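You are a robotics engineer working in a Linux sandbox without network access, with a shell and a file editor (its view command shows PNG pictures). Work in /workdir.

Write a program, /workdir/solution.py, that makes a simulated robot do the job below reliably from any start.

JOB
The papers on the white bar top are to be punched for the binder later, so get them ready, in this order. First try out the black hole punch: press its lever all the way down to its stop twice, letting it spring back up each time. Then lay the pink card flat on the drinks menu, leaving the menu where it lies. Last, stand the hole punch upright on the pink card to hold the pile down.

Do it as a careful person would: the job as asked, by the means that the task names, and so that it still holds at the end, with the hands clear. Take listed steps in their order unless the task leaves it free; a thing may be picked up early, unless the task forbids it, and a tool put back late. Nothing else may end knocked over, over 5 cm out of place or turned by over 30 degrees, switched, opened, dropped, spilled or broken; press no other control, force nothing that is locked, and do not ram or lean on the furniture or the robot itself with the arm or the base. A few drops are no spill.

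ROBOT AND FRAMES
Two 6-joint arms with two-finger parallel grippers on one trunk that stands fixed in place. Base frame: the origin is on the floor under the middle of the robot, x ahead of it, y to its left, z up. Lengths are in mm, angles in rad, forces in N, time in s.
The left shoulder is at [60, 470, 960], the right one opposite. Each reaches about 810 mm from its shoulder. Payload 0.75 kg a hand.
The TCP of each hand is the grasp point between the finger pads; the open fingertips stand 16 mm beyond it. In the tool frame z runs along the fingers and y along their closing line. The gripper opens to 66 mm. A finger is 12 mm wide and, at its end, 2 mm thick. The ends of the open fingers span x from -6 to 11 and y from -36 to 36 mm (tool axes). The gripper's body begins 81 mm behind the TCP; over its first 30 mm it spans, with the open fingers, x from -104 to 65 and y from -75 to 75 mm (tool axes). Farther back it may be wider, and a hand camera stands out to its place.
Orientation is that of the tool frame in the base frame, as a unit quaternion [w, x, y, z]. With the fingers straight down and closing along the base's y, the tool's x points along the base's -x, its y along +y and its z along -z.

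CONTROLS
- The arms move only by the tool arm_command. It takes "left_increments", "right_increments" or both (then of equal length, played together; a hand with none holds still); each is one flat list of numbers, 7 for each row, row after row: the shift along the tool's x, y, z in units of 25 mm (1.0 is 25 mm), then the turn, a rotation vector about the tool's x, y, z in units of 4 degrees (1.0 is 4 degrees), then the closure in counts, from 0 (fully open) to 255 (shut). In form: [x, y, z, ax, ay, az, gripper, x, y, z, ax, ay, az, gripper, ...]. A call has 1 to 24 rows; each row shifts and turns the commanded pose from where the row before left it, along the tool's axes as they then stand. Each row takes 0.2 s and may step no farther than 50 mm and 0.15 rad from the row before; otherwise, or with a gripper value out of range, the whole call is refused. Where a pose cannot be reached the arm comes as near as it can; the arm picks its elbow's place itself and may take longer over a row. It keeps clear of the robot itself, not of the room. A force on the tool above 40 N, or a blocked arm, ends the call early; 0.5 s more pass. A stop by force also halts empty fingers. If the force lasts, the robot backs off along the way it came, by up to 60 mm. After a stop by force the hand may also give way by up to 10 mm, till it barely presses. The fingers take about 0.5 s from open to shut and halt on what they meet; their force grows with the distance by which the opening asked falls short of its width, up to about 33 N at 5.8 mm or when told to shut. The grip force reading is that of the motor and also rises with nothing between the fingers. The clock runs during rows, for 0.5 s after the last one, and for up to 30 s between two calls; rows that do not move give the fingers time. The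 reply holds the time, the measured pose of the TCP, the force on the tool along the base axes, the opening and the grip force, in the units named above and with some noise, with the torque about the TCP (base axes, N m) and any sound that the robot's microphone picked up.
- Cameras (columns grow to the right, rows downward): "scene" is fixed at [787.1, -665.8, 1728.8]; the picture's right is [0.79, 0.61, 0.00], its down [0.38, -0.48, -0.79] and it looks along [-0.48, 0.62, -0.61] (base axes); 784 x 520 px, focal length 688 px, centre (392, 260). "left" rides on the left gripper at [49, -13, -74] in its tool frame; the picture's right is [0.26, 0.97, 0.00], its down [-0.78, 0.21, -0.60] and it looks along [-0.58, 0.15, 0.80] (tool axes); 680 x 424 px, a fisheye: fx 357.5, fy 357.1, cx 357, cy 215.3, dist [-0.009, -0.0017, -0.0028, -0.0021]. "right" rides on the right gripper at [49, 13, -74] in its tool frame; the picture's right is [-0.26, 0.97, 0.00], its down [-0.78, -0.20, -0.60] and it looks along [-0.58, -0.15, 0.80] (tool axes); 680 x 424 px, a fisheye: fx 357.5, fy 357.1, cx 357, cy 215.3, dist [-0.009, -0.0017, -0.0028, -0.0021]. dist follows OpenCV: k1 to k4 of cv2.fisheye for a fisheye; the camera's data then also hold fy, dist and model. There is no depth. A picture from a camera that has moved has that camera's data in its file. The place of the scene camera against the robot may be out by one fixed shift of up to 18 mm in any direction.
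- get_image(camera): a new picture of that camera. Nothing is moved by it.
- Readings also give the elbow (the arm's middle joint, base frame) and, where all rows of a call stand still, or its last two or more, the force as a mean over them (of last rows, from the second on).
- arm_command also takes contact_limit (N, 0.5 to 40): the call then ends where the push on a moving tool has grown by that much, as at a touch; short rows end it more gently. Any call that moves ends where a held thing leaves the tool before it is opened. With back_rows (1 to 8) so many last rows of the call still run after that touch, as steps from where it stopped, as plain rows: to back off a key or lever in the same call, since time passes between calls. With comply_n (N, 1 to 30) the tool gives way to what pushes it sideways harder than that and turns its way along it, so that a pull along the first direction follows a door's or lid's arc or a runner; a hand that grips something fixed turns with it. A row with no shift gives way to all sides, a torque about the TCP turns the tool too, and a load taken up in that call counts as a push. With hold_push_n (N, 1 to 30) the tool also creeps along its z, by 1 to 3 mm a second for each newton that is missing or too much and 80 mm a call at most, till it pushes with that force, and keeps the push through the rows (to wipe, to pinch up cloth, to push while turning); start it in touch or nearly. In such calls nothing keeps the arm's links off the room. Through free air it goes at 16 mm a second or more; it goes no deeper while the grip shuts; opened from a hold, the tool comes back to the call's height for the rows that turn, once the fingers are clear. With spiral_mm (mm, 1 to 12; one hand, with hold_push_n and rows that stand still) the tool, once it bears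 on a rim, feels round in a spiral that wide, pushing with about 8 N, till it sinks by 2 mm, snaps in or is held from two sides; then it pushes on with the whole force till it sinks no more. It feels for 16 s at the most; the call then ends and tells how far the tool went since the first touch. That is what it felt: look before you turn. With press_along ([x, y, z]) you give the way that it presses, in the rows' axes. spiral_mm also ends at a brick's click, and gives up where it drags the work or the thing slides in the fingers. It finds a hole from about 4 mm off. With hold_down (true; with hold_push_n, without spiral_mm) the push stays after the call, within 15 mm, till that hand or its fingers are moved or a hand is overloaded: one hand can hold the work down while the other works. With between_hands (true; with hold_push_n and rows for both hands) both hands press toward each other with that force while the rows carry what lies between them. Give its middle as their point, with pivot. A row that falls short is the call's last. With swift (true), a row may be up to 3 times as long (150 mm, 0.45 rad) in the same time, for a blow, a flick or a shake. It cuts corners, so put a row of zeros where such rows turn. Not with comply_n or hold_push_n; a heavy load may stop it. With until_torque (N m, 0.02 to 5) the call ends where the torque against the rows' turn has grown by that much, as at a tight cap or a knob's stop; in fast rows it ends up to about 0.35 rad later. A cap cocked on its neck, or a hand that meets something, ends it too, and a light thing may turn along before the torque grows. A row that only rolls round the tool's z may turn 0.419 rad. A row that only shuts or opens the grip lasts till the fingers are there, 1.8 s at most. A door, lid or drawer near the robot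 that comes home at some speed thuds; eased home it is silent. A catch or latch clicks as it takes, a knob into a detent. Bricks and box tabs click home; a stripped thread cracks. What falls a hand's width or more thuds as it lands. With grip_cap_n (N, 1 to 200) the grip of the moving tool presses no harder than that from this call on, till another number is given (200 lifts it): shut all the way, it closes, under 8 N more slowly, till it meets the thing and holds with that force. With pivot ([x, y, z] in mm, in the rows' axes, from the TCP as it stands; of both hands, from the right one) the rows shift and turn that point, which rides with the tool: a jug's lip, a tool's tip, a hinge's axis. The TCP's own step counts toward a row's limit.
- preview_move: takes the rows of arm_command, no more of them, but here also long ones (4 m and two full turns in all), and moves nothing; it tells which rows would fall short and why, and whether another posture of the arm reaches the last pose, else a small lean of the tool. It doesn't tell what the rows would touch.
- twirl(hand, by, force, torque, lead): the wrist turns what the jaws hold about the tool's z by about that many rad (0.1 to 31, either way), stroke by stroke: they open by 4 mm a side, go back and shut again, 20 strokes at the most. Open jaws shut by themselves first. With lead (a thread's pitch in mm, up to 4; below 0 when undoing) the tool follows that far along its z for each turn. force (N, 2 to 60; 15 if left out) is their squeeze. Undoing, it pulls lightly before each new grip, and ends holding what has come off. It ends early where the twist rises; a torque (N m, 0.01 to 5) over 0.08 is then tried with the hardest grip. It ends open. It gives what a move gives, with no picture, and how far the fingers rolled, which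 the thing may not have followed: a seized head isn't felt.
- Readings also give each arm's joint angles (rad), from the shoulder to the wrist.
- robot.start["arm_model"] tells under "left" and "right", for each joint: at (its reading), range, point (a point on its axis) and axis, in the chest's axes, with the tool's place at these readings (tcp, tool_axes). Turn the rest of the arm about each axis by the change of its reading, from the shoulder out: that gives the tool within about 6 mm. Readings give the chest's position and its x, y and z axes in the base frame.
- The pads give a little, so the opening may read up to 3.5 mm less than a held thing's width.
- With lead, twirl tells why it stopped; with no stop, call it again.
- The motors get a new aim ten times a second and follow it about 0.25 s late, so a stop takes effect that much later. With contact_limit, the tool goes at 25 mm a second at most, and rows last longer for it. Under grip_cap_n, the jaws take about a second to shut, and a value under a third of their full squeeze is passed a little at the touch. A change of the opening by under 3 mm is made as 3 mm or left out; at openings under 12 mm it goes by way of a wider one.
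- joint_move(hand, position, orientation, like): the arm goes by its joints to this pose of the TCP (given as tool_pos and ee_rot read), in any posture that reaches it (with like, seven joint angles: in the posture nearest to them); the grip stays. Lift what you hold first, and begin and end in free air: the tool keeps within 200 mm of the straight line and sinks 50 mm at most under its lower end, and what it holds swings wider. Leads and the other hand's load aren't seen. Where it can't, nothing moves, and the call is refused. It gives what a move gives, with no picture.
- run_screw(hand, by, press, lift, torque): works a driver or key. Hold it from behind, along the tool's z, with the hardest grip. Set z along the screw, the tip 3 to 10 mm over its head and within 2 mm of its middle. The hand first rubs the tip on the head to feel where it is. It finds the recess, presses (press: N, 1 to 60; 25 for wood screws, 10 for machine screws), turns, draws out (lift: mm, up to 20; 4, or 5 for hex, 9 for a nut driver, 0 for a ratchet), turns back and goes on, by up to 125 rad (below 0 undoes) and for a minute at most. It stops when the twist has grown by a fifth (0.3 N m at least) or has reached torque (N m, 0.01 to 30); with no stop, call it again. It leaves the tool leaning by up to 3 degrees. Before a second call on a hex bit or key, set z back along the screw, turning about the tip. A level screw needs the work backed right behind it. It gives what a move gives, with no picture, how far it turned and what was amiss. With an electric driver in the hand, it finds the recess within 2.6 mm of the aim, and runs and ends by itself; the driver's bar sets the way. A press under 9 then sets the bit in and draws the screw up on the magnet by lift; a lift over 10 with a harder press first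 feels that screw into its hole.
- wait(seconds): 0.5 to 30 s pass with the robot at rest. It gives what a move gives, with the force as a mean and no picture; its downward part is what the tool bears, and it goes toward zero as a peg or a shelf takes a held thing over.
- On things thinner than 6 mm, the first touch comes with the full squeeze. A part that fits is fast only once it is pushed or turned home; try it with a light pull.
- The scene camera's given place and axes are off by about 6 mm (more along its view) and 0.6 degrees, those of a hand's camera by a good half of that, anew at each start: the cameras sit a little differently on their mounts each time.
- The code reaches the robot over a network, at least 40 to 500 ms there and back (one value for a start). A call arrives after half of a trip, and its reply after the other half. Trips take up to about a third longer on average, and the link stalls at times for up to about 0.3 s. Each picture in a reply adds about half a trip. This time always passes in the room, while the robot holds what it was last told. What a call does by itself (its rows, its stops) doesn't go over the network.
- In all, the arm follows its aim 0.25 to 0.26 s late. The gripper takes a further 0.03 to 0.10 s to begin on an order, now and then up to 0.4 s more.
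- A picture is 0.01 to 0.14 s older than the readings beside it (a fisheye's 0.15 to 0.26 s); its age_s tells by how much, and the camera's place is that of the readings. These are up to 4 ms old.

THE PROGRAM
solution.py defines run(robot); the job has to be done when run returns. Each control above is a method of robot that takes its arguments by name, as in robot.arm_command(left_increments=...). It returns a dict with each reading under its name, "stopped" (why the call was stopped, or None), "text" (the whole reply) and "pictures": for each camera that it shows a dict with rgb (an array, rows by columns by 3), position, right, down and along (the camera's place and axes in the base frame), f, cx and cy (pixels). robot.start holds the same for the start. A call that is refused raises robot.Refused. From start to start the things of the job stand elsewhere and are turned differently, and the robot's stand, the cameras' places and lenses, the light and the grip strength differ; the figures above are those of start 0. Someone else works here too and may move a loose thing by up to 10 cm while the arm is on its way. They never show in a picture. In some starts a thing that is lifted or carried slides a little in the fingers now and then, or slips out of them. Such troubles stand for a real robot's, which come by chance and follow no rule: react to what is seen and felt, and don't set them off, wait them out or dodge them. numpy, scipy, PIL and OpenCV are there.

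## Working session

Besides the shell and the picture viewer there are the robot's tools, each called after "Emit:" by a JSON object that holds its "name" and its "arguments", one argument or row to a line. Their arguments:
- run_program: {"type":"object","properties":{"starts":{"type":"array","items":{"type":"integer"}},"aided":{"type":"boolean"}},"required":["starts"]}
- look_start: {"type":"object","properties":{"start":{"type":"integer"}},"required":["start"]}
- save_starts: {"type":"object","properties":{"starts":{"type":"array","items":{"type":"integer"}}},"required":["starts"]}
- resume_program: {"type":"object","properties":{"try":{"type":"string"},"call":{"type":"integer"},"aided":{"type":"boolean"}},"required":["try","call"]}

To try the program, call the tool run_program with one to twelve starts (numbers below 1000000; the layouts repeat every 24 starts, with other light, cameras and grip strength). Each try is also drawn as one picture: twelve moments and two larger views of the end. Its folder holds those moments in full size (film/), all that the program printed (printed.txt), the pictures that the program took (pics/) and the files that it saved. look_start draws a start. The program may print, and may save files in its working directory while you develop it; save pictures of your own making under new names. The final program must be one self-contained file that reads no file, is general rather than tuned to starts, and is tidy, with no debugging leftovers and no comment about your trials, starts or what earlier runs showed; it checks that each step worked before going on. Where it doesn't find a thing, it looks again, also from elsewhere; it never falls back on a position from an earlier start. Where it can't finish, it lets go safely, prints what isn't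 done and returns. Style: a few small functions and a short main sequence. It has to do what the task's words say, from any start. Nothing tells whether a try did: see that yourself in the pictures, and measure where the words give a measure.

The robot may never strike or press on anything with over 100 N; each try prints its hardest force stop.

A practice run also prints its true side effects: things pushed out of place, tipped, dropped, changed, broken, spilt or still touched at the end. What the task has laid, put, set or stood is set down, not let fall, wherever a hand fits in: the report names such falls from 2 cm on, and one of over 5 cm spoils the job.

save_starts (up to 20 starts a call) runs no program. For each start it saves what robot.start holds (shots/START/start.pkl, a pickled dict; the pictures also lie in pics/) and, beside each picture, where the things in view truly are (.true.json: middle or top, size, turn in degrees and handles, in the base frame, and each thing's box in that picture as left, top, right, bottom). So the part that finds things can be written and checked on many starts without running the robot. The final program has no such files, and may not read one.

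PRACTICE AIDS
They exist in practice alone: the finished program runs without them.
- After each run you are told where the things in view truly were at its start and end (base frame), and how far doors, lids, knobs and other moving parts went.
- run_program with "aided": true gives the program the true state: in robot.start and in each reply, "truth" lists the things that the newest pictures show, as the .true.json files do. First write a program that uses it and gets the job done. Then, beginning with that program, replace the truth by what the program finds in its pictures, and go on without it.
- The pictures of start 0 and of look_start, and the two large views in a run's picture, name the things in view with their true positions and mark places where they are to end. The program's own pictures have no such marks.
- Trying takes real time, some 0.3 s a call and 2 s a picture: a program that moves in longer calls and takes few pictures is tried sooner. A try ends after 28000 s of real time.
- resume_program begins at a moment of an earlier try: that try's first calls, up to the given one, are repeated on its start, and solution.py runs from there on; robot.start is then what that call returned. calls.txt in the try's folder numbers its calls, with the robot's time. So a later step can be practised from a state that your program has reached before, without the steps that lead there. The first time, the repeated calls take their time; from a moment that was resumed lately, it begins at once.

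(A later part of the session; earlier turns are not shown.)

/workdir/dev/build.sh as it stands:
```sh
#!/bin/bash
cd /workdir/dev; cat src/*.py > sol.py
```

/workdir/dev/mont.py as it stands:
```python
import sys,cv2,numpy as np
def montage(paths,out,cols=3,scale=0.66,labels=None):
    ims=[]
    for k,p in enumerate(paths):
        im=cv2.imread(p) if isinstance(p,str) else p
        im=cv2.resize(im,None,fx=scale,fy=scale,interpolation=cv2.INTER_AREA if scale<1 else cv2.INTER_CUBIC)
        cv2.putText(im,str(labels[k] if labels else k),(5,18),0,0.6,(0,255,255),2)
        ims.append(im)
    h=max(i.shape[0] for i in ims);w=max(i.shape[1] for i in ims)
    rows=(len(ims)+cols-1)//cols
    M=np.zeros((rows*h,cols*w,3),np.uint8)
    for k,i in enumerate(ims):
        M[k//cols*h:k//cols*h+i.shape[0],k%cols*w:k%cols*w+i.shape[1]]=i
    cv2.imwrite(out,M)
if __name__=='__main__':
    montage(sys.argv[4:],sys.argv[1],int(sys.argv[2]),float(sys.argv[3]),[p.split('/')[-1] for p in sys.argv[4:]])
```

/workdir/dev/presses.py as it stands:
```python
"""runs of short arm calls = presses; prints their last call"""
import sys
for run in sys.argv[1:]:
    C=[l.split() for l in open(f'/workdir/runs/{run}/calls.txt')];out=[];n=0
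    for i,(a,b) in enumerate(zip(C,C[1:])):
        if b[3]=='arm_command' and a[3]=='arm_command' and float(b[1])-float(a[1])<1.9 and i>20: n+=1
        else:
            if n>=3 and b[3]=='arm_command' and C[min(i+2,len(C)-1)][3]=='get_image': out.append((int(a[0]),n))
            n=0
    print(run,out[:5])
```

Emit:
{"name": "run_program", "arguments": {
  "starts": [152,132,95,96,97,98,99,100,101,102,103,104],
  "aided": true
}}

```text
start 152: the program ran to its end; ended at 298 s after 133 calls; force stops 0; side effects: none; picture: runs/037_start152/film.png
truly, at the start (base frame, mm): hole punch lever middle [371.0, 287.0, 1093.0], turned to -0.0 degrees (shut 0.0, open 16.0); booking card middle [414.0, -213.0, 1036.0], turned 107.0 degrees; laminated drinks menu middle [423.0, 58.0, 1036.0], turned -6.0 degrees; hole punch middle [381.0, 288.0, 1054.0], turned -85.0 degrees; tall glass middle [690.0, -387.0, 1110.0], turned 180.0 degrees
truly, at the end (base frame, mm): hole punch lever middle [412.0, 51.0, 1096.0], turned to -0.0 degrees (shut 0.0, open 16.0); booking card middle [424.0, 50.0, 1037.0], turned 172.0 degrees; laminated drinks menu middle [423.0, 58.0, 1035.0], turned -6.0 degrees; hole punch middle [422.0, 49.0, 1057.0], turned -99.0 degrees; tall glass middle [690.0, -387.0, 1110.0], turned 180.0 degrees
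truly, parts that move: hole punch lever turns from 0 (shut) to 16 (open) degrees: -0 at the start, -0 to 16 on the way, -0 at the end
press True lever 16.0 F 26.7 h -0.4
press True lever 16.0 F 31.7 h -0.1
All done.

start 132: the program ran to its end; ended at 327 s after 165 calls; force stops 0; side effects: none; picture: runs/037_start132/film.png
truly, at the start (base frame, mm): hole punch lever middle [498.0, 285.0, 1093.0], turned to -0.0 degrees (shut 0.0, open 16.0); booking card middle [396.0, -234.0, 1036.0], turned -157.0 degrees; laminated drinks menu middle [472.0, -43.0, 1036.0], turned -82.0 degrees; hole punch middle [508.0, 284.0, 1054.0], turned -95.0 degrees
truly, at the end (base frame, mm): hole punch lever middle [457.0, -43.0, 1096.0], turned to -0.0 degrees (shut 0.0, open 16.0); booking card middle [467.0, -47.0, 1037.0], turned -144.0 degrees; laminated drinks menu middle [472.0, -43.0, 1035.0], turned -82.0 degrees; hole punch middle [465.0, -49.0, 1057.0], turned -124.0 degrees
truly, parts that move: hole punch lever turns from 0 (shut) to 16 (open) degrees: -0 at the start, -0 to 16 on the way, -0 at the end
press True lever 16.0 F 29.1 h 0.0
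press True lever 16.0 F 29.1 h -1.3
All done.

start 95: the program ran to its end; ended at 335 s after 190 calls; force stops 0; side effects: none; picture: runs/037_start95/film.png
truly, at the start (base frame, mm): hole punch lever middle [520.0, 75.0, 1093.0], turned to -0.0 degrees (shut 0.0, open 16.0); booking card middle [427.0, -440.0, 1036.0], turned -175.0 degrees; laminated drinks menu middle [393.0, -152.0, 1036.0], turned 168.0 degrees; hole punch middle [510.0, 74.0, 1054.0], turned 96.0 degrees; tall glass middle [690.0, -520.0, 1110.0], turned 180.0 degrees
truly, at the end (base frame, mm): hole punch lever middle [416.0, -135.0, 1096.0], turned to -0.0 degrees (shut 0.0, open 16.0); booking card middle [410.0, -149.0, 1037.0], turned -113.0 degrees; laminated drinks menu middle [393.0, -152.0, 1035.0], turned 168.0 degrees; hole punch middle [410.0, -143.0, 1057.0], turned 139.0 degrees; tall glass middle [690.0, -520.0, 1110.0], turned 180.0 degrees
truly, parts that move: hole punch lever turns from 0 (shut) to 16 (open) degrees: -0 at the start, -0 to 16 on the way, -0 at the end
press True lever 16.0 F 26.7 h 0.9
press True lever 16.0 F 27.4 h 1.6
All done.

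start 96: the program ran to its end; ended at 282 s after 152 calls; force stops 0; side effects: none; picture: runs/037_start96/film.png
truly, at the start (base frame, mm): hole punch lever middle [518.0, 134.0, 1093.0], turned to -0.0 degrees (shut 0.0, open 16.0); booking card middle [457.0, -283.0, 1036.0], turned -68.0 degrees; laminated drinks menu middle [512.0, -102.0, 1036.0], turned 89.0 degrees; hole punch middle [527.0, 128.0, 1054.0], turned -122.0 degrees; tall glass middle [735.0, -510.0, 1110.0], turned 180.0 degrees
truly, at the end (base frame, mm): hole punch lever middle [518.0, -87.0, 1096.0], turned to -0.0 degrees (shut 0.0, open 16.0); booking card middle [525.0, -93.0, 1037.0], turned -37.0 degrees; laminated drinks menu middle [512.0, -102.0, 1035.0], turned 89.0 degrees; hole punch middle [525.0, -95.0, 1057.0], turned -137.0 degrees
truly, parts that move: hole punch lever turns from 0 (shut) to 16 (open) degrees: -0 at the start, -0 to 16 on the way, -0 at the end
press True lever 16.0 F 29.9 h 2.1
press True lever 16.0 F 34.2 h 1.5
All done.

start 97: the program ran to its end; ended at 301 s after 148 calls; force stops 0; side effects: none; picture: runs/037_start97/film.png
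truly, at the start (base frame, mm): hole punch lever middle [623.0, 261.0, 1093.0], turned to -0.0 degrees (shut 0.0, open 16.0); booking card middle [451.0, -191.0, 1036.0], turned 22.0 degrees; laminated drinks menu middle [545.0, 31.0, 1036.0], turned -79.0 degrees; hole punch middle [633.0, 265.0, 1054.0], turned -68.0 degrees
truly, at the end (base frame, mm): hole punch lever middle [523.0, 27.0, 1096.0], turned to -0.0 degrees (shut 0.0, open 16.0); booking card middle [533.0, 27.0, 1037.0], turned 54.0 degrees; laminated drinks menu middle [545.0, 31.0, 1035.0], turned -79.0 degrees; hole punch middle [533.0, 26.0, 1057.0], turned -96.0 degrees
truly, parts that move: hole punch lever turns from 0 (shut) to 16 (open) degrees: -0 at the start, -0 to 16 on the way, -0 at the end
press True lever 16.0 F 29.8 h 2.7
press True lever 16.0 F 29.7 h 1.7
All done.

start 98: the program ran to its end; ended at 304 s after 166 calls; force stops 0; side effects: none; picture: runs/037_start98/film.png
truly, at the start (base frame, mm): hole punch lever middle [523.0, 294.0, 1093.0], turned to -0.0 degrees (shut 0.0, open 16.0); booking card middle [464.0, -237.0, 1036.0], turned 60.0 degrees; laminated drinks menu middle [512.0, 3.0, 1036.0], turned -175.0 degrees; hole punch middle [516.0, 301.0, 1054.0], turned 45.0 degrees; tall glass middle [690.0, -349.0, 1110.0], turned 180.0 degrees
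truly, at the end (base frame, mm): hole punch lever middle [506.0, -2.0, 1096.0], turned to -0.0 degrees (shut 0.0, open 16.0); booking card middle [521.0, 4.0, 1037.0], turned 69.0 degrees; laminated drinks menu middle [512.0, 3.0, 1035.0], turned -175.0 degrees; hole punch middle [516.0, 2.0, 1057.0], turned -72.0 degrees
truly, parts that move: hole punch lever turns from 0 (shut) to 16 (open) degrees: -0 at the start, -0 to 16 on the way, -0 at the end
press True lever 16.0 F 30.8 h 4.6
press True lever 16.0 F 33.1 h 2.4
All done.

start 99: the program ran to its end; ended at 224 s after 133 calls; force stops 0; side effects: none; picture: runs/037_start99/film.png
truly, at the start (base frame, mm): hole punch lever middle [491.0, 318.0, 1093.0], turned to -0.0 degrees (shut 0.0, open 16.0); booking card middle [471.0, -188.0, 1036.0], turned 20.0 degrees; laminated drinks menu middle [445.0, 48.0, 1036.0], turned 66.0 degrees; hole punch middle [501.0, 314.0, 1054.0], turned -112.0 degrees; tall glass middle [690.0, -322.0, 1110.0], turned 180.0 degrees
truly, at the end (base frame, mm): hole punch lever middle [452.0, 54.0, 1096.0], turned to -0.0 degrees (shut 0.0, open 16.0); booking card middle [456.0, 44.0, 1037.0], turned 64.0 degrees; laminated drinks menu middle [445.0, 48.0, 1035.0], turned 66.0 degrees; hole punch middle [458.0, 45.0, 1057.0], turned -146.0 degrees
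truly, parts that move: hole punch lever turns from 0 (shut) to 16 (open) degrees: -0 at the start, -0 to 16 on the way, -0 at the end
press True lever 16.0 F 27.9 h 1.5
press True lever 16.0 F 32.1 h -0.4
All done.

start 100: the program ran to its end; ended at 247 s after 132 calls; force stops 0; side effects: none; picture: runs/037_start100/film.png
truly, at the start (base frame, mm): hole punch lever middle [584.0, 314.0, 1093.0], turned to -0.0 degrees (shut 0.0, open 16.0); booking card middle [396.0, -202.0, 1036.0], turned -148.0 degrees; laminated drinks menu middle [519.0, -41.0, 1036.0], turned -102.0 degrees; hole punch middle [588.0, 304.0, 1054.0], turned -156.0 degrees; tall glass middle [690.0, -354.0, 1110.0], turned 180.0 degrees
truly, at the end (base frame, mm): hole punch lever middle [507.0, -26.0, 1096.0], turned to -0.0 degrees (shut 0.0, open 16.0); booking card middle [510.0, -36.0, 1037.0], turned -131.0 degrees; laminated drinks menu middle [519.0, -41.0, 1035.0], turned -102.0 degrees; hole punch middle [511.0, -36.0, 1057.0], turned -162.0 degrees; tall glass middle [690.0, -354.0, 1110.0], turned 180.0 degrees
truly, parts that move: hole punch lever turns from 0 (shut) to 16 (open) degrees: -0 at the start, -0 to 16 on the way, -0 at the end
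press True lever 16.0 F 31.0 h 4.0
press True lever 16.0 F 30.1 h 3.3
All done.

start 101: the program ran to its end; ended at 309 s after 156 calls; force stops 0; side effects: none; picture: runs/037_start101/film.png
truly, at the start (base frame, mm): hole punch lever middle [467.0, 288.0, 1093.0], turned to -0.0 degrees (shut 0.0, open 16.0); booking card middle [419.0, -277.0, 1036.0], turned 109.0 degrees; laminated drinks menu middle [432.0, 21.0, 1036.0], turned -80.0 degrees; hole punch middle [460.0, 296.0, 1054.0], turned 40.0 degrees; tall glass middle [690.0, -411.0, 1110.0], turned 180.0 degrees
truly, at the end (base frame, mm): hole punch lever middle [415.0, 14.0, 1096.0], turned to -0.0 degrees (shut 0.0, open 16.0); booking card middle [427.0, 26.0, 1037.0], turned 157.0 degrees; laminated drinks menu middle [433.0, 21.0, 1035.0], turned -80.0 degrees; hole punch middle [420.0, 22.0, 1057.0], turned -35.0 degrees; tall glass middle [690.0, -411.0, 1110.0], turned 180.0 degrees
truly, parts that move: hole punch lever turns from 0 (shut) to 16 (open) degrees: -0 at the start, -0 to 16 on the way, -0 at the end
press True lever 16.0 F 28.1 h 2.4
press True lever 16.0 F 27.1 h 1.6
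All done.

start 102: the program ran to its end; ended at 284 s after 147 calls; force stops 0; side effects: none; picture: runs/037_start102/film.png
truly, at the start (base frame, mm): hole punch lever middle [495.0, 165.0, 1093.0], turned to -0.0 degrees (shut 0.0, open 16.0); booking card middle [410.0, -200.0, 1036.0], turned -144.0 degrees; laminated drinks menu middle [488.0, 4.0, 1036.0], turned 93.0 degrees; hole punch middle [505.0, 167.0, 1054.0], turned -79.0 degrees; tall glass middle [690.0, -421.0, 1110.0], turned 180.0 degrees
truly, at the end (base frame, mm): hole punch lever middle [496.0, -7.0, 1096.0], turned to -0.0 degrees (shut 0.0, open 16.0); booking card middle [509.0, -9.0, 1037.0], turned -110.0 degrees; laminated drinks menu middle [487.0, 4.0, 1035.0], turned 93.0 degrees; hole punch middle [506.0, -9.0, 1057.0], turned -100.0 degrees; tall glass middle [690.0, -421.0, 1110.0], turned 180.0 degrees
truly, parts that move: hole punch lever turns from 0 (shut) to 16 (open) degrees: -0 at the start, -0 to 16 on the way, -0 at the end
press True lever 16.0 F 27.8 h 1.4
press True lever 16.0 F 28.6 h 1.9
All done.

start 103: the program ran to its end; ended at 335 s after 171 calls; force stops 0; side effects: none; picture: runs/037_start103/film.png
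truly, at the start (base frame, mm): hole punch lever middle [514.0, 20.0, 1093.0], turned to -0.0 degrees (shut 0.0, open 16.0); booking card middle [463.0, -351.0, 1036.0], turned -135.0 degrees; laminated drinks menu middle [450.0, -176.0, 1036.0], turned -95.0 degrees; hole punch middle [511.0, 30.0, 1054.0], turned 14.0 degrees; tall glass middle [690.0, -586.0, 1110.0], turned 180.0 degrees
truly, at the end (base frame, mm): hole punch lever middle [442.0, -193.0, 1096.0], turned to -0.0 degrees (shut 0.0, open 16.0); booking card middle [438.0, -184.0, 1037.0], turned -153.0 degrees; laminated drinks menu middle [450.0, -176.0, 1035.0], turned -95.0 degrees; hole punch middle [439.0, -184.0, 1057.0], turned 18.0 degrees; tall glass middle [690.0, -586.0, 1110.0], turned 180.0 degrees
truly, parts that move: hole punch lever turns from 0 (shut) to 16 (open) degrees: -0 at the start, -0 to 16 on the way, -0 at the end
press True lever 16.0 F 29.2 h 3.3
press True lever 16.0 F 31.0 h 4.4
All done.

start 104: the program ran to its end; ended at 281 s after 150 calls; force stops 0; side effects: none; picture: runs/037_start104/film.png
truly, at the start (base frame, mm): hole punch lever middle [371.0, 287.0, 1093.0], turned to -0.0 degrees (shut 0.0, open 16.0); booking card middle [414.0, -213.0, 1036.0], turned 107.0 degrees; laminated drinks menu middle [423.0, 58.0, 1036.0], turned -6.0 degrees; hole punch middle [381.0, 288.0, 1054.0], turned -85.0 degrees; tall glass middle [690.0, -387.0, 1110.0], turned 180.0 degrees
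truly, at the end (base frame, mm): hole punch lever middle [413.0, 53.0, 1096.0], turned to -0.0 degrees (shut 0.0, open 16.0); booking card middle [422.0, 54.0, 1037.0], turned 170.0 degrees; laminated drinks menu middle [423.0, 58.0, 1035.0], turned -6.0 degrees; hole punch middle [423.0, 51.0, 1057.0], turned -101.0 degrees; tall glass middle [690.0, -387.0, 1110.0], turned 180.0 degrees
truly, parts that move: hole punch lever turns from 0 (shut) to 16 (open) degrees: -0 at the start, -0 to 16 on the way, -0 at the end
press True lever 16.0 F 27.2 h 1.0
press True lever 16.0 F 26.9 h 1.1
All done.
```

```bash
cd /workdir/dev; ./build.sh; python3 lint.py; cp sol.py ../solution.py; cp sol.py final_v4.py; awk 'length>120' sol.py | wc -l; grep -cE "truth|pickle|open\(" ../solution.py
```

```text
unused globals []
unused attrs set()
0
0
```

Emit:
{"name": "run_program", "arguments": {
  "starts": [155,156,157,158,159,160,161,162,163,164,165,166]
}}

```text
start 155: the program ran to its end; ended at 263 s after 133 calls; force stops 0; side effects: none; picture: runs/038_start155/film.png
truly, at the start (base frame, mm): hole punch lever middle [390.0, 207.0, 1093.0], turned to -0.0 degrees (shut 0.0, open 16.0); booking card middle [460.0, -336.0, 1036.0], turned 155.0 degrees; laminated drinks menu middle [499.0, -8.0, 1036.0], turned -87.0 degrees; hole punch middle [389.0, 217.0, 1054.0], turned 6.0 degrees; tall glass middle [690.0, -422.0, 1110.0], turned 180.0 degrees
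truly, at the end (base frame, mm): hole punch lever middle [485.0, -24.0, 1096.0], turned to -0.0 degrees (shut 0.0, open 16.0); booking card middle [495.0, -17.0, 1037.0], turned -174.0 degrees; laminated drinks menu middle [499.0, -8.0, 1035.0], turned -87.0 degrees; hole punch middle [493.0, -18.0, 1057.0], turned -55.0 degrees; tall glass middle [690.0, -422.0, 1110.0], turned 180.0 degrees
truly, parts that move: hole punch lever turns from 0 (shut) to 16 (open) degrees: -0 at the start, -0 to 16 on the way, -0 at the end
All done.

start 156: the program ran to its end; ended at 305 s after 138 calls; force stops 0; side effects: none; picture: runs/038_start156/film.png
truly, at the start (base frame, mm): hole punch lever middle [498.0, 285.0, 1093.0], turned to -0.0 degrees (shut 0.0, open 16.0); booking card middle [396.0, -234.0, 1036.0], turned -157.0 degrees; laminated drinks menu middle [472.0, -43.0, 1036.0], turned -82.0 degrees; hole punch middle [508.0, 284.0, 1054.0], turned -95.0 degrees
truly, at the end (base frame, mm): hole punch lever middle [462.0, -44.0, 1096.0], turned to -0.0 degrees (shut 0.0, open 16.0); booking card middle [467.0, -46.0, 1037.0], turned -161.0 degrees; laminated drinks menu middle [472.0, -43.0, 1035.0], turned -82.0 degrees; hole punch middle [470.0, -49.0, 1057.0], turned -121.0 degrees
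truly, parts that move: hole punch lever turns from 0 (shut) to 16 (open) degrees: -0 at the start, -0 to 16 on the way, -0 at the end
All done.

start 157: the program ran to its end; ended at 441 s after 228 calls; force stops 0; side effects: none; picture: runs/038_start157/film.png
truly, at the start (base frame, mm): hole punch lever middle [427.0, 267.0, 1093.0], turned to -0.0 degrees (shut 0.0, open 16.0); booking card middle [597.0, -218.0, 1036.0], turned -66.0 degrees; laminated drinks menu middle [452.0, -28.0, 1036.0], turned -173.0 degrees; hole punch middle [426.0, 277.0, 1054.0], turned 7.0 degrees; tall glass middle [690.0, -464.0, 1110.0], turned 180.0 degrees
truly, at the end (base frame, mm): hole punch lever middle [455.0, -17.0, 1096.0], turned to -0.0 degrees (shut 0.0, open 16.0); booking card middle [464.0, -16.0, 1037.0], turned -64.0 degrees; laminated drinks menu middle [452.0, -28.0, 1035.0], turned -173.0 degrees; hole punch middle [465.0, -12.0, 1057.0], turned -62.0 degrees; tall glass middle [690.0, -464.0, 1110.0], turned 180.0 degrees
truly, parts that move: hole punch lever turns from 0 (shut) to 16 (open) degrees: -0 at the start, -0 to 16 on the way, -0 at the end
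All done.

start 158: the program ran to its end; ended at 333 s after 171 calls; force stops 0; side effects: none; picture: runs/038_start158/film.png
truly, at the start (base frame, mm): hole punch lever middle [542.0, 322.0, 1093.0], turned to -0.0 degrees (shut 0.0, open 16.0); booking card middle [523.0, -302.0, 1036.0], turned 151.0 degrees; laminated drinks menu middle [526.0, 9.0, 1036.0], turned -99.0 degrees; hole punch middle [539.0, 312.0, 1054.0], turned 165.0 degrees; tall glass middle [690.0, -417.0, 1110.0], turned 180.0 degrees
truly, at the end (base frame, mm): hole punch lever middle [522.0, 10.0, 1096.0], turned to -0.0 degrees (shut 0.0, open 16.0); booking card middle [521.0, 3.0, 1037.0], turned -172.0 degrees; laminated drinks menu middle [526.0, 9.0, 1035.0], turned -99.0 degrees; hole punch middle [522.0, -1.0, 1057.0], turned 178.0 degrees; tall glass middle [690.0, -417.0, 1110.0], turned 180.0 degrees
truly, parts that move: hole punch lever turns from 0 (shut) to 16 (open) degrees: -0 at the start, -0 to 16 on the way, -0 at the end
All done.

start 159: the program ran to its end; ended at 389 s after 208 calls; force stops 0; side effects: none; picture: runs/038_start159/film.png
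truly, at the start (base frame, mm): hole punch lever middle [602.0, 228.0, 1093.0], turned to -0.0 degrees (shut 0.0, open 16.0); booking card middle [546.0, -205.0, 1036.0], turned 74.0 degrees; laminated drinks menu middle [436.0, 19.0, 1036.0], turned -112.0 degrees; hole punch middle [592.0, 232.0, 1054.0], turned 69.0 degrees; tall glass middle [690.0, -398.0, 1110.0], turned 180.0 degrees
truly, at the end (base frame, mm): hole punch lever middle [434.0, 33.0, 1096.0], turned to -0.0 degrees (shut 0.0, open 16.0); booking card middle [427.0, 23.0, 1037.0], turned 145.0 degrees; laminated drinks menu middle [436.0, 19.0, 1035.0], turned -112.0 degrees; hole punch middle [428.0, 24.0, 1057.0], turned 145.0 degrees; tall glass middle [690.0, -398.0, 1110.0], turned 180.0 degrees
truly, parts that move: hole punch lever turns from 0 (shut) to 16 (open) degrees: -0 at the start, -0 to 16 on the way, -0 at the end
All done.

start 160: the program ran to its end; ended at 235 s after 132 calls; force stops 0; side effects: none; picture: runs/038_start160/film.png
truly, at the start (base frame, mm): hole punch lever middle [417.0, 230.0, 1093.0], turned to -0.0 degrees (shut 0.0, open 16.0); booking card middle [381.0, -305.0, 1036.0], turned -107.0 degrees; laminated drinks menu middle [465.0, -65.0, 1036.0], turned -76.0 degrees; hole punch middle [412.0, 221.0, 1054.0], turned 149.0 degrees; tall glass middle [690.0, -475.0, 1110.0], turned 180.0 degrees
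truly, at the end (base frame, mm): hole punch lever middle [458.0, -67.0, 1096.0], turned to -0.0 degrees (shut 0.0, open 16.0); booking card middle [459.0, -68.0, 1037.0], turned -73.0 degrees; laminated drinks menu middle [465.0, -65.0, 1035.0], turned -76.0 degrees; hole punch middle [456.0, -77.0, 1057.0], turned 165.0 degrees; tall glass middle [690.0, -475.0, 1110.0], turned 180.0 degrees
truly, parts that move: hole punch lever turns from 0 (shut) to 16 (open) degrees: -0 at the start, -0 to 16 on the way, -0 at the end
All done.

start 161: the program ran to its end; ended at 370 s after 196 calls; force stops 0; side effects: none; picture: runs/038_start161/film.png
truly, at the start (base frame, mm): hole punch lever middle [462.0, 122.0, 1093.0], turned to -0.0 degrees (shut 0.0, open 16.0); booking card middle [619.0, -206.0, 1036.0], turned -5.0 degrees; laminated drinks menu middle [510.0, -31.0, 1036.0], turned -92.0 degrees; hole punch middle [455.0, 130.0, 1054.0], turned 42.0 degrees; tall glass middle [730.0, -460.0, 1110.0], turned 180.0 degrees
truly, at the end (base frame, mm): hole punch lever middle [484.0, -39.0, 1096.0], turned to -0.0 degrees (shut 0.0, open 16.0); booking card middle [501.0, -38.0, 1037.0], turned 18.0 degrees; laminated drinks menu middle [510.0, -31.0, 1035.0], turned -92.0 degrees; hole punch middle [493.0, -34.0, 1057.0], turned -64.0 degrees
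truly, parts that move: hole punch lever turns from 0 (shut) to 16 (open) degrees: -0 at the start, -0 to 16 on the way, -0 at the end
All done.

start 162: the program ran to its end; ended at 321 s after 154 calls; force stops 0; side effects: none; picture: runs/038_start162/film.png
truly, at the start (base frame, mm): hole punch lever middle [429.0, 247.0, 1093.0], turned to -0.0 degrees (shut 0.0, open 16.0); booking card middle [516.0, -125.0, 1036.0], turned -140.0 degrees; laminated drinks menu middle [582.0, 83.0, 1036.0], turned -103.0 degrees; hole punch middle [436.0, 255.0, 1054.0], turned -44.0 degrees
truly, at the end (base frame, mm): hole punch lever middle [546.0, 89.0, 1096.0], turned to -0.0 degrees (shut 0.0, open 16.0); booking card middle [552.0, 89.0, 1037.0], turned -104.0 degrees; laminated drinks menu middle [582.0, 82.0, 1035.0], turned -103.0 degrees; hole punch middle [556.0, 92.0, 1057.0], turned -73.0 degrees
truly, parts that move: hole punch lever turns from 0 (shut) to 16 (open) degrees: -0 at the start, -0 to 16 on the way, -0 at the end
All done.

start 163: the program ran to its end; ended at 254 s after 133 calls; force stops 0; side effects: none; picture: runs/038_start163/film.png
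truly, at the start (base frame, mm): hole punch lever middle [446.0, 264.0, 1093.0], turned to -0.0 degrees (shut 0.0, open 16.0); booking card middle [390.0, -238.0, 1036.0], turned -178.0 degrees; laminated drinks menu middle [544.0, 4.0, 1036.0], turned 169.0 degrees; hole punch middle [436.0, 261.0, 1054.0], turned 105.0 degrees; tall glass middle [690.0, -438.0, 1110.0], turned 180.0 degrees
truly, at the end (base frame, mm): hole punch lever middle [555.0, 24.0, 1096.0], turned to -0.0 degrees (shut 0.0, open 16.0); booking card middle [550.0, 12.0, 1037.0], turned -131.0 degrees; laminated drinks menu middle [544.0, -1.0, 1035.0], turned 169.0 degrees; hole punch middle [550.0, 15.0, 1057.0], turned 148.0 degrees; tall glass middle [690.0, -438.0, 1110.0], turned 180.0 degrees
truly, parts that move: hole punch lever turns from 0 (shut) to 16 (open) degrees: -0 at the start, -0 to 16 on the way, -0 at the end
All done.

start 164: the program ran to its end; ended at 335 s after 182 calls; force stops 0; side effects: none; picture: runs/038_start164/film.png
truly, at the start (base frame, mm): hole punch lever middle [494.0, 70.0, 1093.0], turned to -0.0 degrees (shut 0.0, open 16.0); booking card middle [409.0, -427.0, 1036.0], turned -29.0 degrees; laminated drinks menu middle [454.0, -253.0, 1036.0], turned -77.0 degrees; hole punch middle [484.0, 68.0, 1054.0], turned 100.0 degrees; tall glass middle [690.0, -592.0, 1110.0], turned 180.0 degrees
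truly, at the end (base frame, mm): hole punch lever middle [446.0, -272.0, 1096.0], turned to -0.0 degrees (shut 0.0, open 16.0); booking card middle [448.0, -257.0, 1037.0], turned 0.0 degrees; laminated drinks menu middle [454.0, -253.0, 1035.0], turned -77.0 degrees; hole punch middle [446.0, -262.0, 1057.0], turned -2.0 degrees; tall glass middle [690.0, -592.0, 1110.0], turned 180.0 degrees
truly, parts that move: hole punch lever turns from 0 (shut) to 16 (open) degrees: -0 at the start, -0 to 16 on the way, -0 at the end
All done.

start 165: the program ran to its end; ended at 463 s after 202 calls; force stops 0; side effects: none; picture: runs/038_start165/film.png
truly, at the start (base frame, mm): hole punch lever middle [497.0, 60.0, 1093.0], turned to -0.0 degrees (shut 0.0, open 16.0); booking card middle [510.0, -362.0, 1036.0], turned 69.0 degrees; laminated drinks menu middle [523.0, -192.0, 1036.0], turned 84.0 degrees; hole punch middle [488.0, 54.0, 1054.0], turned 124.0 degrees
truly, at the end (base frame, mm): hole punch lever middle [537.0, -197.0, 1096.0], turned to -0.0 degrees (shut 0.0, open 16.0); booking card middle [540.0, -181.0, 1037.0], turned 85.0 degrees; laminated drinks menu middle [526.0, -191.0, 1035.0], turned 86.0 degrees; hole punch middle [533.0, -188.0, 1057.0], turned 23.0 degrees
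truly, parts that move: hole punch lever turns from 0 (shut) to 16 (open) degrees: -0 at the start, -0 to 16 on the way, -0 at the end
All done.

start 166: the program ran to its end; ended at 264 s after 162 calls; force stops 0; side effects: none; picture: runs/038_start166/film.png
truly, at the start (base frame, mm): hole punch lever middle [383.0, 158.0, 1093.0], turned to -0.0 degrees (shut 0.0, open 16.0); booking card middle [527.0, -256.0, 1036.0], turned -77.0 degrees; laminated drinks menu middle [509.0, -41.0, 1036.0], turned 88.0 degrees; hole punch middle [388.0, 167.0, 1054.0], turned -31.0 degrees; tall glass middle [648.0, -410.0, 1110.0], turned 180.0 degrees; tall glass middle [708.0, -490.0, 1110.0], turned 180.0 degrees; tall glass middle [728.0, -350.0, 1110.0], turned 180.0 degrees
truly, at the end (base frame, mm): hole punch lever middle [512.0, -43.0, 1096.0], turned to -0.0 degrees (shut 0.0, open 16.0); booking card middle [523.0, -38.0, 1037.0], turned -17.0 degrees; laminated drinks menu middle [509.0, -41.0, 1035.0], turned 88.0 degrees; hole punch middle [521.0, -38.0, 1057.0], turned -57.0 degrees; tall glass middle [648.0, -410.0, 1110.0], turned 180.0 degrees; tall glass middle [708.0, -490.0, 1110.0], turned 180.0 degrees
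truly, parts that move: hole punch lever turns from 0 (shut) to 16 (open) degrees: -0 at the start, -0 to 16 on the way, -0 at the end
All done.
```

Emit:
{"name": "run_program", "arguments": {
  "starts": [167,168,169,170,171,172,173,174,175,176,177,178]
}}

```text
start 167: the program ran to its end; ended at 345 s after 193 calls; force stops 0; side effects: none; picture: runs/039_start167/film.png
truly, at the start (base frame, mm): hole punch lever middle [520.0, 75.0, 1093.0], turned to -0.0 degrees (shut 0.0, open 16.0); booking card middle [427.0, -440.0, 1036.0], turned -175.0 degrees; laminated drinks menu middle [393.0, -152.0, 1036.0], turned 168.0 degrees; hole punch middle [510.0, 74.0, 1054.0], turned 96.0 degrees; tall glass middle [690.0, -520.0, 1110.0], turned 180.0 degrees
truly, at the end (base frame, mm): hole punch lever middle [404.0, -132.0, 1096.0], turned to -0.0 degrees (shut 0.0, open 16.0); booking card middle [402.0, -143.0, 1037.0], turned -116.0 degrees; laminated drinks menu middle [393.0, -152.0, 1035.0], turned 168.0 degrees; hole punch middle [399.0, -141.0, 1057.0], turned 154.0 degrees; tall glass middle [690.0, -520.0, 1110.0], turned 180.0 degrees
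truly, parts that move: hole punch lever turns from 0 (shut) to 16 (open) degrees: -0 at the start, -0 to 16 on the way, -0 at the end
All done.

start 168: the program ran to its end; ended at 265 s after 143 calls; force stops 0; side effects: none; picture: runs/039_start168/film.png
truly, at the start (base frame, mm): hole punch lever middle [518.0, 134.0, 1093.0], turned to -0.0 degrees (shut 0.0, open 16.0); booking card middle [457.0, -283.0, 1036.0], turned -68.0 degrees; laminated drinks menu middle [512.0, -102.0, 1036.0], turned 89.0 degrees; hole punch middle [527.0, 128.0, 1054.0], turned -122.0 degrees; tall glass middle [735.0, -510.0, 1110.0], turned 180.0 degrees
truly, at the end (base frame, mm): hole punch lever middle [519.0, -84.0, 1096.0], turned to -0.0 degrees (shut 0.0, open 16.0); booking card middle [527.0, -93.0, 1037.0], turned -37.0 degrees; laminated drinks menu middle [512.0, -102.0, 1035.0], turned 89.0 degrees; hole punch middle [526.0, -92.0, 1057.0], turned -137.0 degrees
truly, parts that move: hole punch lever turns from 0 (shut) to 16 (open) degrees: -0 at the start, -0 to 16 on the way, -0 at the end
All done.

start 169: the program ran to its end; ended at 309 s after 157 calls; force stops 0; side effects: none; picture: runs/039_start169/film.png
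truly, at the start (base frame, mm): hole punch lever middle [623.0, 261.0, 1093.0], turned to -0.0 degrees (shut 0.0, open 16.0); booking card middle [451.0, -191.0, 1036.0], turned 22.0 degrees; laminated drinks menu middle [545.0, 31.0, 1036.0], turned -79.0 degrees; hole punch middle [633.0, 265.0, 1054.0], turned -68.0 degrees
truly, at the end (base frame, mm): hole punch lever middle [519.0, 29.0, 1096.0], turned to -0.0 degrees (shut 0.0, open 16.0); booking card middle [532.0, 30.0, 1037.0], turned 54.0 degrees; laminated drinks menu middle [545.0, 31.0, 1035.0], turned -79.0 degrees; hole punch middle [529.0, 28.0, 1057.0], turned -97.0 degrees
truly, parts that move: hole punch lever turns from 0 (shut) to 16 (open) degrees: -0 at the start, -0 to 16 on the way, -0 at the end
All done.

start 170: the program ran to its end; ended at 393 s after 164 calls; force stops 0; side effects: none; picture: runs/039_start170/film.png
truly, at the start (base frame, mm): hole punch lever middle [523.0, 294.0, 1093.0], turned to -0.0 degrees (shut 0.0, open 16.0); booking card middle [464.0, -237.0, 1036.0], turned 60.0 degrees; laminated drinks menu middle [512.0, 3.0, 1036.0], turned -175.0 degrees; hole punch middle [516.0, 301.0, 1054.0], turned 45.0 degrees; tall glass middle [690.0, -349.0, 1110.0], turned 180.0 degrees
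truly, at the end (base frame, mm): hole punch lever middle [506.0, 5.0, 1096.0], turned to -0.0 degrees (shut 0.0, open 16.0); booking card middle [522.0, 8.0, 1037.0], turned 82.0 degrees; laminated drinks menu middle [512.0, 3.0, 1035.0], turned -175.0 degrees; hole punch middle [516.0, 9.0, 1057.0], turned -69.0 degrees
truly, parts that move: hole punch lever turns from 0 (shut) to 16 (open) degrees: -0 at the start, -0 to 16 on the way, -0 at the end
All done.

start 171: the program ran to its end; ended at 246 s after 143 calls; force stops 0; side effects: none; picture: runs/039_start171/film.png
truly, at the start (base frame, mm): hole punch lever middle [491.0, 318.0, 1093.0], turned to -0.0 degrees (shut 0.0, open 16.0); booking card middle [471.0, -188.0, 1036.0], turned 20.0 degrees; laminated drinks menu middle [445.0, 48.0, 1036.0], turned 66.0 degrees; hole punch middle [501.0, 314.0, 1054.0], turned -112.0 degrees; tall glass middle [690.0, -322.0, 1110.0], turned 180.0 degrees
truly, at the end (base frame, mm): hole punch lever middle [448.0, 54.0, 1096.0], turned to -0.0 degrees (shut 0.0, open 16.0); booking card middle [455.0, 45.0, 1037.0], turned 64.0 degrees; laminated drinks menu middle [445.0, 48.0, 1035.0], turned 66.0 degrees; hole punch middle [454.0, 45.0, 1057.0], turned -147.0 degrees
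truly, parts that move: hole punch lever turns from 0 (shut) to 16 (open) degrees: -0 at the start, -0 to 16 on the way, -0 at the end
All done.

start 172: the program ran to its end; ended at 273 s after 142 calls; force stops 0; side effects: none; picture: runs/039_start172/film.png
truly, at the start (base frame, mm): hole punch lever middle [584.0, 314.0, 1093.0], turned to -0.0 degrees (shut 0.0, open 16.0); booking card middle [396.0, -202.0, 1036.0], turned -148.0 degrees; laminated drinks menu middle [519.0, -41.0, 1036.0], turned -102.0 degrees; hole punch middle [588.0, 304.0, 1054.0], turned -156.0 degrees; tall glass middle [690.0, -354.0, 1110.0], turned 180.0 degrees
truly, at the end (base frame, mm): hole punch lever middle [508.0, -30.0, 1096.0], turned to -0.0 degrees (shut 0.0, open 16.0); booking card middle [509.0, -41.0, 1037.0], turned -132.0 degrees; laminated drinks menu middle [519.0, -41.0, 1035.0], turned -102.0 degrees; hole punch middle [512.0, -40.0, 1057.0], turned -162.0 degrees; tall glass middle [690.0, -354.0, 1110.0], turned 180.0 degrees
truly, parts that move: hole punch lever turns from 0 (shut) to 16 (open) degrees: -0 at the start, -0 to 16 on the way, -0 at the end
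All done.

start 173: the program ran to its end; ended at 289 s after 153 calls; force stops 0; side effects: none; picture: runs/039_start173/film.png
truly, at the start (base frame, mm): hole punch lever middle [467.0, 288.0, 1093.0], turned to -0.0 degrees (shut 0.0, open 16.0); booking card middle [419.0, -277.0, 1036.0], turned 109.0 degrees; laminated drinks menu middle [432.0, 21.0, 1036.0], turned -80.0 degrees; hole punch middle [460.0, 296.0, 1054.0], turned 40.0 degrees; tall glass middle [690.0, -411.0, 1110.0], turned 180.0 degrees
truly, at the end (base frame, mm): hole punch lever middle [421.0, 15.0, 1096.0], turned to -0.0 degrees (shut 0.0, open 16.0); booking card middle [429.0, 24.0, 1037.0], turned 157.0 degrees; laminated drinks menu middle [433.0, 20.0, 1035.0], turned -79.0 degrees; hole punch middle [426.0, 23.0, 1057.0], turned -32.0 degrees; tall glass middle [690.0, -411.0, 1110.0], turned 180.0 degrees
truly, parts that move: hole punch lever turns from 0 (shut) to 16 (open) degrees: -0 at the start, -0 to 16 on the way, -0 at the end
All done.

start 174: the program ran to its end; ended at 343 s after 151 calls; force stops 0; side effects: none; picture: runs/039_start174/film.png
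truly, at the start (base frame, mm): hole punch lever middle [495.0, 165.0, 1093.0], turned to -0.0 degrees (shut 0.0, open 16.0); booking card middle [410.0, -200.0, 1036.0], turned -144.0 degrees; laminated drinks menu middle [488.0, 4.0, 1036.0], turned 93.0 degrees; hole punch middle [505.0, 167.0, 1054.0], turned -79.0 degrees; tall glass middle [690.0, -421.0, 1110.0], turned 180.0 degrees
truly, at the end (base frame, mm): hole punch lever middle [499.0, -4.0, 1096.0], turned to -0.0 degrees (shut 0.0, open 16.0); booking card middle [510.0, -6.0, 1037.0], turned -111.0 degrees; laminated drinks menu middle [488.0, 4.0, 1035.0], turned 93.0 degrees; hole punch middle [509.0, -6.0, 1057.0], turned -102.0 degrees; tall glass middle [690.0, -421.0, 1110.0], turned 180.0 degrees
truly, parts that move: hole punch lever turns from 0 (shut) to 16 (open) degrees: -0 at the start, -0 to 16 on the way, -0 at the end
All done.

start 175: the program ran to its end; ended at 254 s after 154 calls; force stops 0; side effects: none; picture: runs/039_start175/film.png
truly, at the start (base frame, mm): hole punch lever middle [514.0, 20.0, 1093.0], turned to -0.0 degrees (shut 0.0, open 16.0); booking card middle [463.0, -351.0, 1036.0], turned -135.0 degrees; laminated drinks menu middle [450.0, -176.0, 1036.0], turned -95.0 degrees; hole punch middle [511.0, 30.0, 1054.0], turned 14.0 degrees; tall glass middle [690.0, -586.0, 1110.0], turned 180.0 degrees
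truly, at the end (base frame, mm): hole punch lever middle [438.0, -191.0, 1096.0], turned to -0.0 degrees (shut 0.0, open 16.0); booking card middle [438.0, -185.0, 1037.0], turned -150.0 degrees; laminated drinks menu middle [450.0, -176.0, 1035.0], turned -95.0 degrees; hole punch middle [435.0, -181.0, 1057.0], turned 20.0 degrees; tall glass middle [690.0, -586.0, 1110.0], turned 180.0 degrees
truly, parts that move: hole punch lever turns from 0 (shut) to 16 (open) degrees: -0 at the start, -0 to 16 on the way, -0 at the end
All done.

start 176: the program ran to its end; ended at 254 s after 129 calls; force stops 0; side effects: none; picture: runs/039_start176/film.png
truly, at the start (base frame, mm): hole punch lever middle [371.0, 287.0, 1093.0], turned to -0.0 degrees (shut 0.0, open 16.0); booking card middle [414.0, -213.0, 1036.0], turned 107.0 degrees; laminated drinks menu middle [423.0, 58.0, 1036.0], turned -6.0 degrees; hole punch middle [381.0, 288.0, 1054.0], turned -85.0 degrees; tall glass middle [690.0, -387.0, 1110.0], turned 180.0 degrees
truly, at the end (base frame, mm): hole punch lever middle [417.0, 54.0, 1096.0], turned to -0.0 degrees (shut 0.0, open 16.0); booking card middle [425.0, 51.0, 1037.0], turned 170.0 degrees; laminated drinks menu middle [423.0, 58.0, 1035.0], turned -6.0 degrees; hole punch middle [427.0, 52.0, 1057.0], turned -100.0 degrees; tall glass middle [690.0, -387.0, 1110.0], turned 180.0 degrees
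truly, parts that move: hole punch lever turns from 0 (shut) to 16 (open) degrees: -0 at the start, -0 to 16 on the way, -0 at the end
All done.

start 177: the program ran to its end; ended at 359 s after 192 calls; force stops 0; side effects: none; picture: runs/039_start177/film.png
truly, at the start (base frame, mm): hole punch lever middle [596.0, 161.0, 1093.0], turned to -0.0 degrees (shut 0.0, open 16.0); booking card middle [448.0, -314.0, 1036.0], turned -30.0 degrees; laminated drinks menu middle [506.0, -100.0, 1036.0], turned 168.0 degrees; hole punch middle [586.0, 164.0, 1054.0], turned 74.0 degrees; tall glass middle [690.0, -417.0, 1110.0], turned 180.0 degrees
truly, at the end (base frame, mm): hole punch lever middle [517.0, -83.0, 1096.0], turned to -0.0 degrees (shut 0.0, open 16.0); booking card middle [518.0, -102.0, 1037.0], turned -16.0 degrees; laminated drinks menu middle [507.0, -110.0, 1035.0], turned 165.0 degrees; hole punch middle [513.0, -92.0, 1057.0], turned 154.0 degrees; tall glass middle [690.0, -417.0, 1110.0], turned 180.0 degrees
truly, parts that move: hole punch lever turns from 0 (shut) to 16 (open) degrees: -0 at the start, -0 to 16 on the way, -0 at the end
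All done.

start 178: the program ran to its end; ended at 394 s after 218 calls; force stops 0; side effects: none; picture: runs/039_start178/film.png
truly, at the start (base frame, mm): hole punch lever middle [533.0, 199.0, 1093.0], turned to -0.0 degrees (shut 0.0, open 16.0); booking card middle [513.0, -340.0, 1036.0], turned 117.0 degrees; laminated drinks menu middle [557.0, -125.0, 1036.0], turned 91.0 degrees; hole punch middle [533.0, 209.0, 1054.0], turned -2.0 degrees
truly, at the end (base frame, mm): hole punch lever middle [570.0, -127.0, 1096.0], turned to -0.0 degrees (shut 0.0, open 16.0); booking card middle [573.0, -115.0, 1037.0], turned 145.0 degrees; laminated drinks menu middle [557.0, -125.0, 1035.0], turned 91.0 degrees; hole punch middle [574.0, -118.0, 1057.0], turned -26.0 degrees
truly, parts that move: hole punch lever turns from 0 (shut) to 16 (open) degrees: -0 at the start, -0 to 16 on the way, -0 at the end
All done.
```

```bash
cd /workdir/dev; export OMP_NUM_THREADS=1; python3 presses.py $(ls ../runs | grep -E "^03[89]")
python3 - <<'E'
import cv2,glob,numpy as np
from mont import montage
ims=[];lab=[]
for r in sorted(glob.glob('/workdir/runs/03[89]_*')):
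    im=cv2.imread(sorted(glob.glob(r+'/film/*'))[-1]);h,w=im.shape[:2]
    ims.append(cv2.resize(im[:int(.8*h),int(.2*w):int(.8*w)],(470,416)));lab.append(r[-3:])
montage(ims,'/tmp/m.png',6,0.67,lab)
E
```

```text
038_start155 [(45, 8), (63, 8)]
038_start156 [(44, 7), (63, 8)]
038_start157 [(43, 7), (61, 8)]
038_start158 [(44, 8), (65, 10)]
038_start159 [(50, 12), (77, 11)]
038_start160 [(44, 7), (63, 8)]
038_start161 [(47, 11), (72, 12)]
038_start162 [(43, 7), (60, 7)]
038_start163 [(45, 8), (67, 8)]
038_start164 [(48, 11), (69, 11)]
038_start165 [(47, 10), (67, 10)]
038_start166 [(44, 8), (63, 7)]
039_start167 [(52, 11), (77, 11)]
039_start168 [(46, 9), (68, 10)]
039_start169 [(47, 8), (68, 8)]
039_start170 [(44, 8), (63, 9)]
039_start171 [(45, 7), (65, 6)]
039_start172 [(45, 9), (66, 9)]
039_start173 [(44, 8), (63, 9)]
039_start174 [(53, 10), (76, 10)]
039_start175 [(52, 12), (77, 13), (140, 6)]
039_start176 [(41, 5), (56, 5)]
039_start177 [(48, 10), (71, 10)]
039_start178 [(64, 16), (104, 15), (205, 5)]
```

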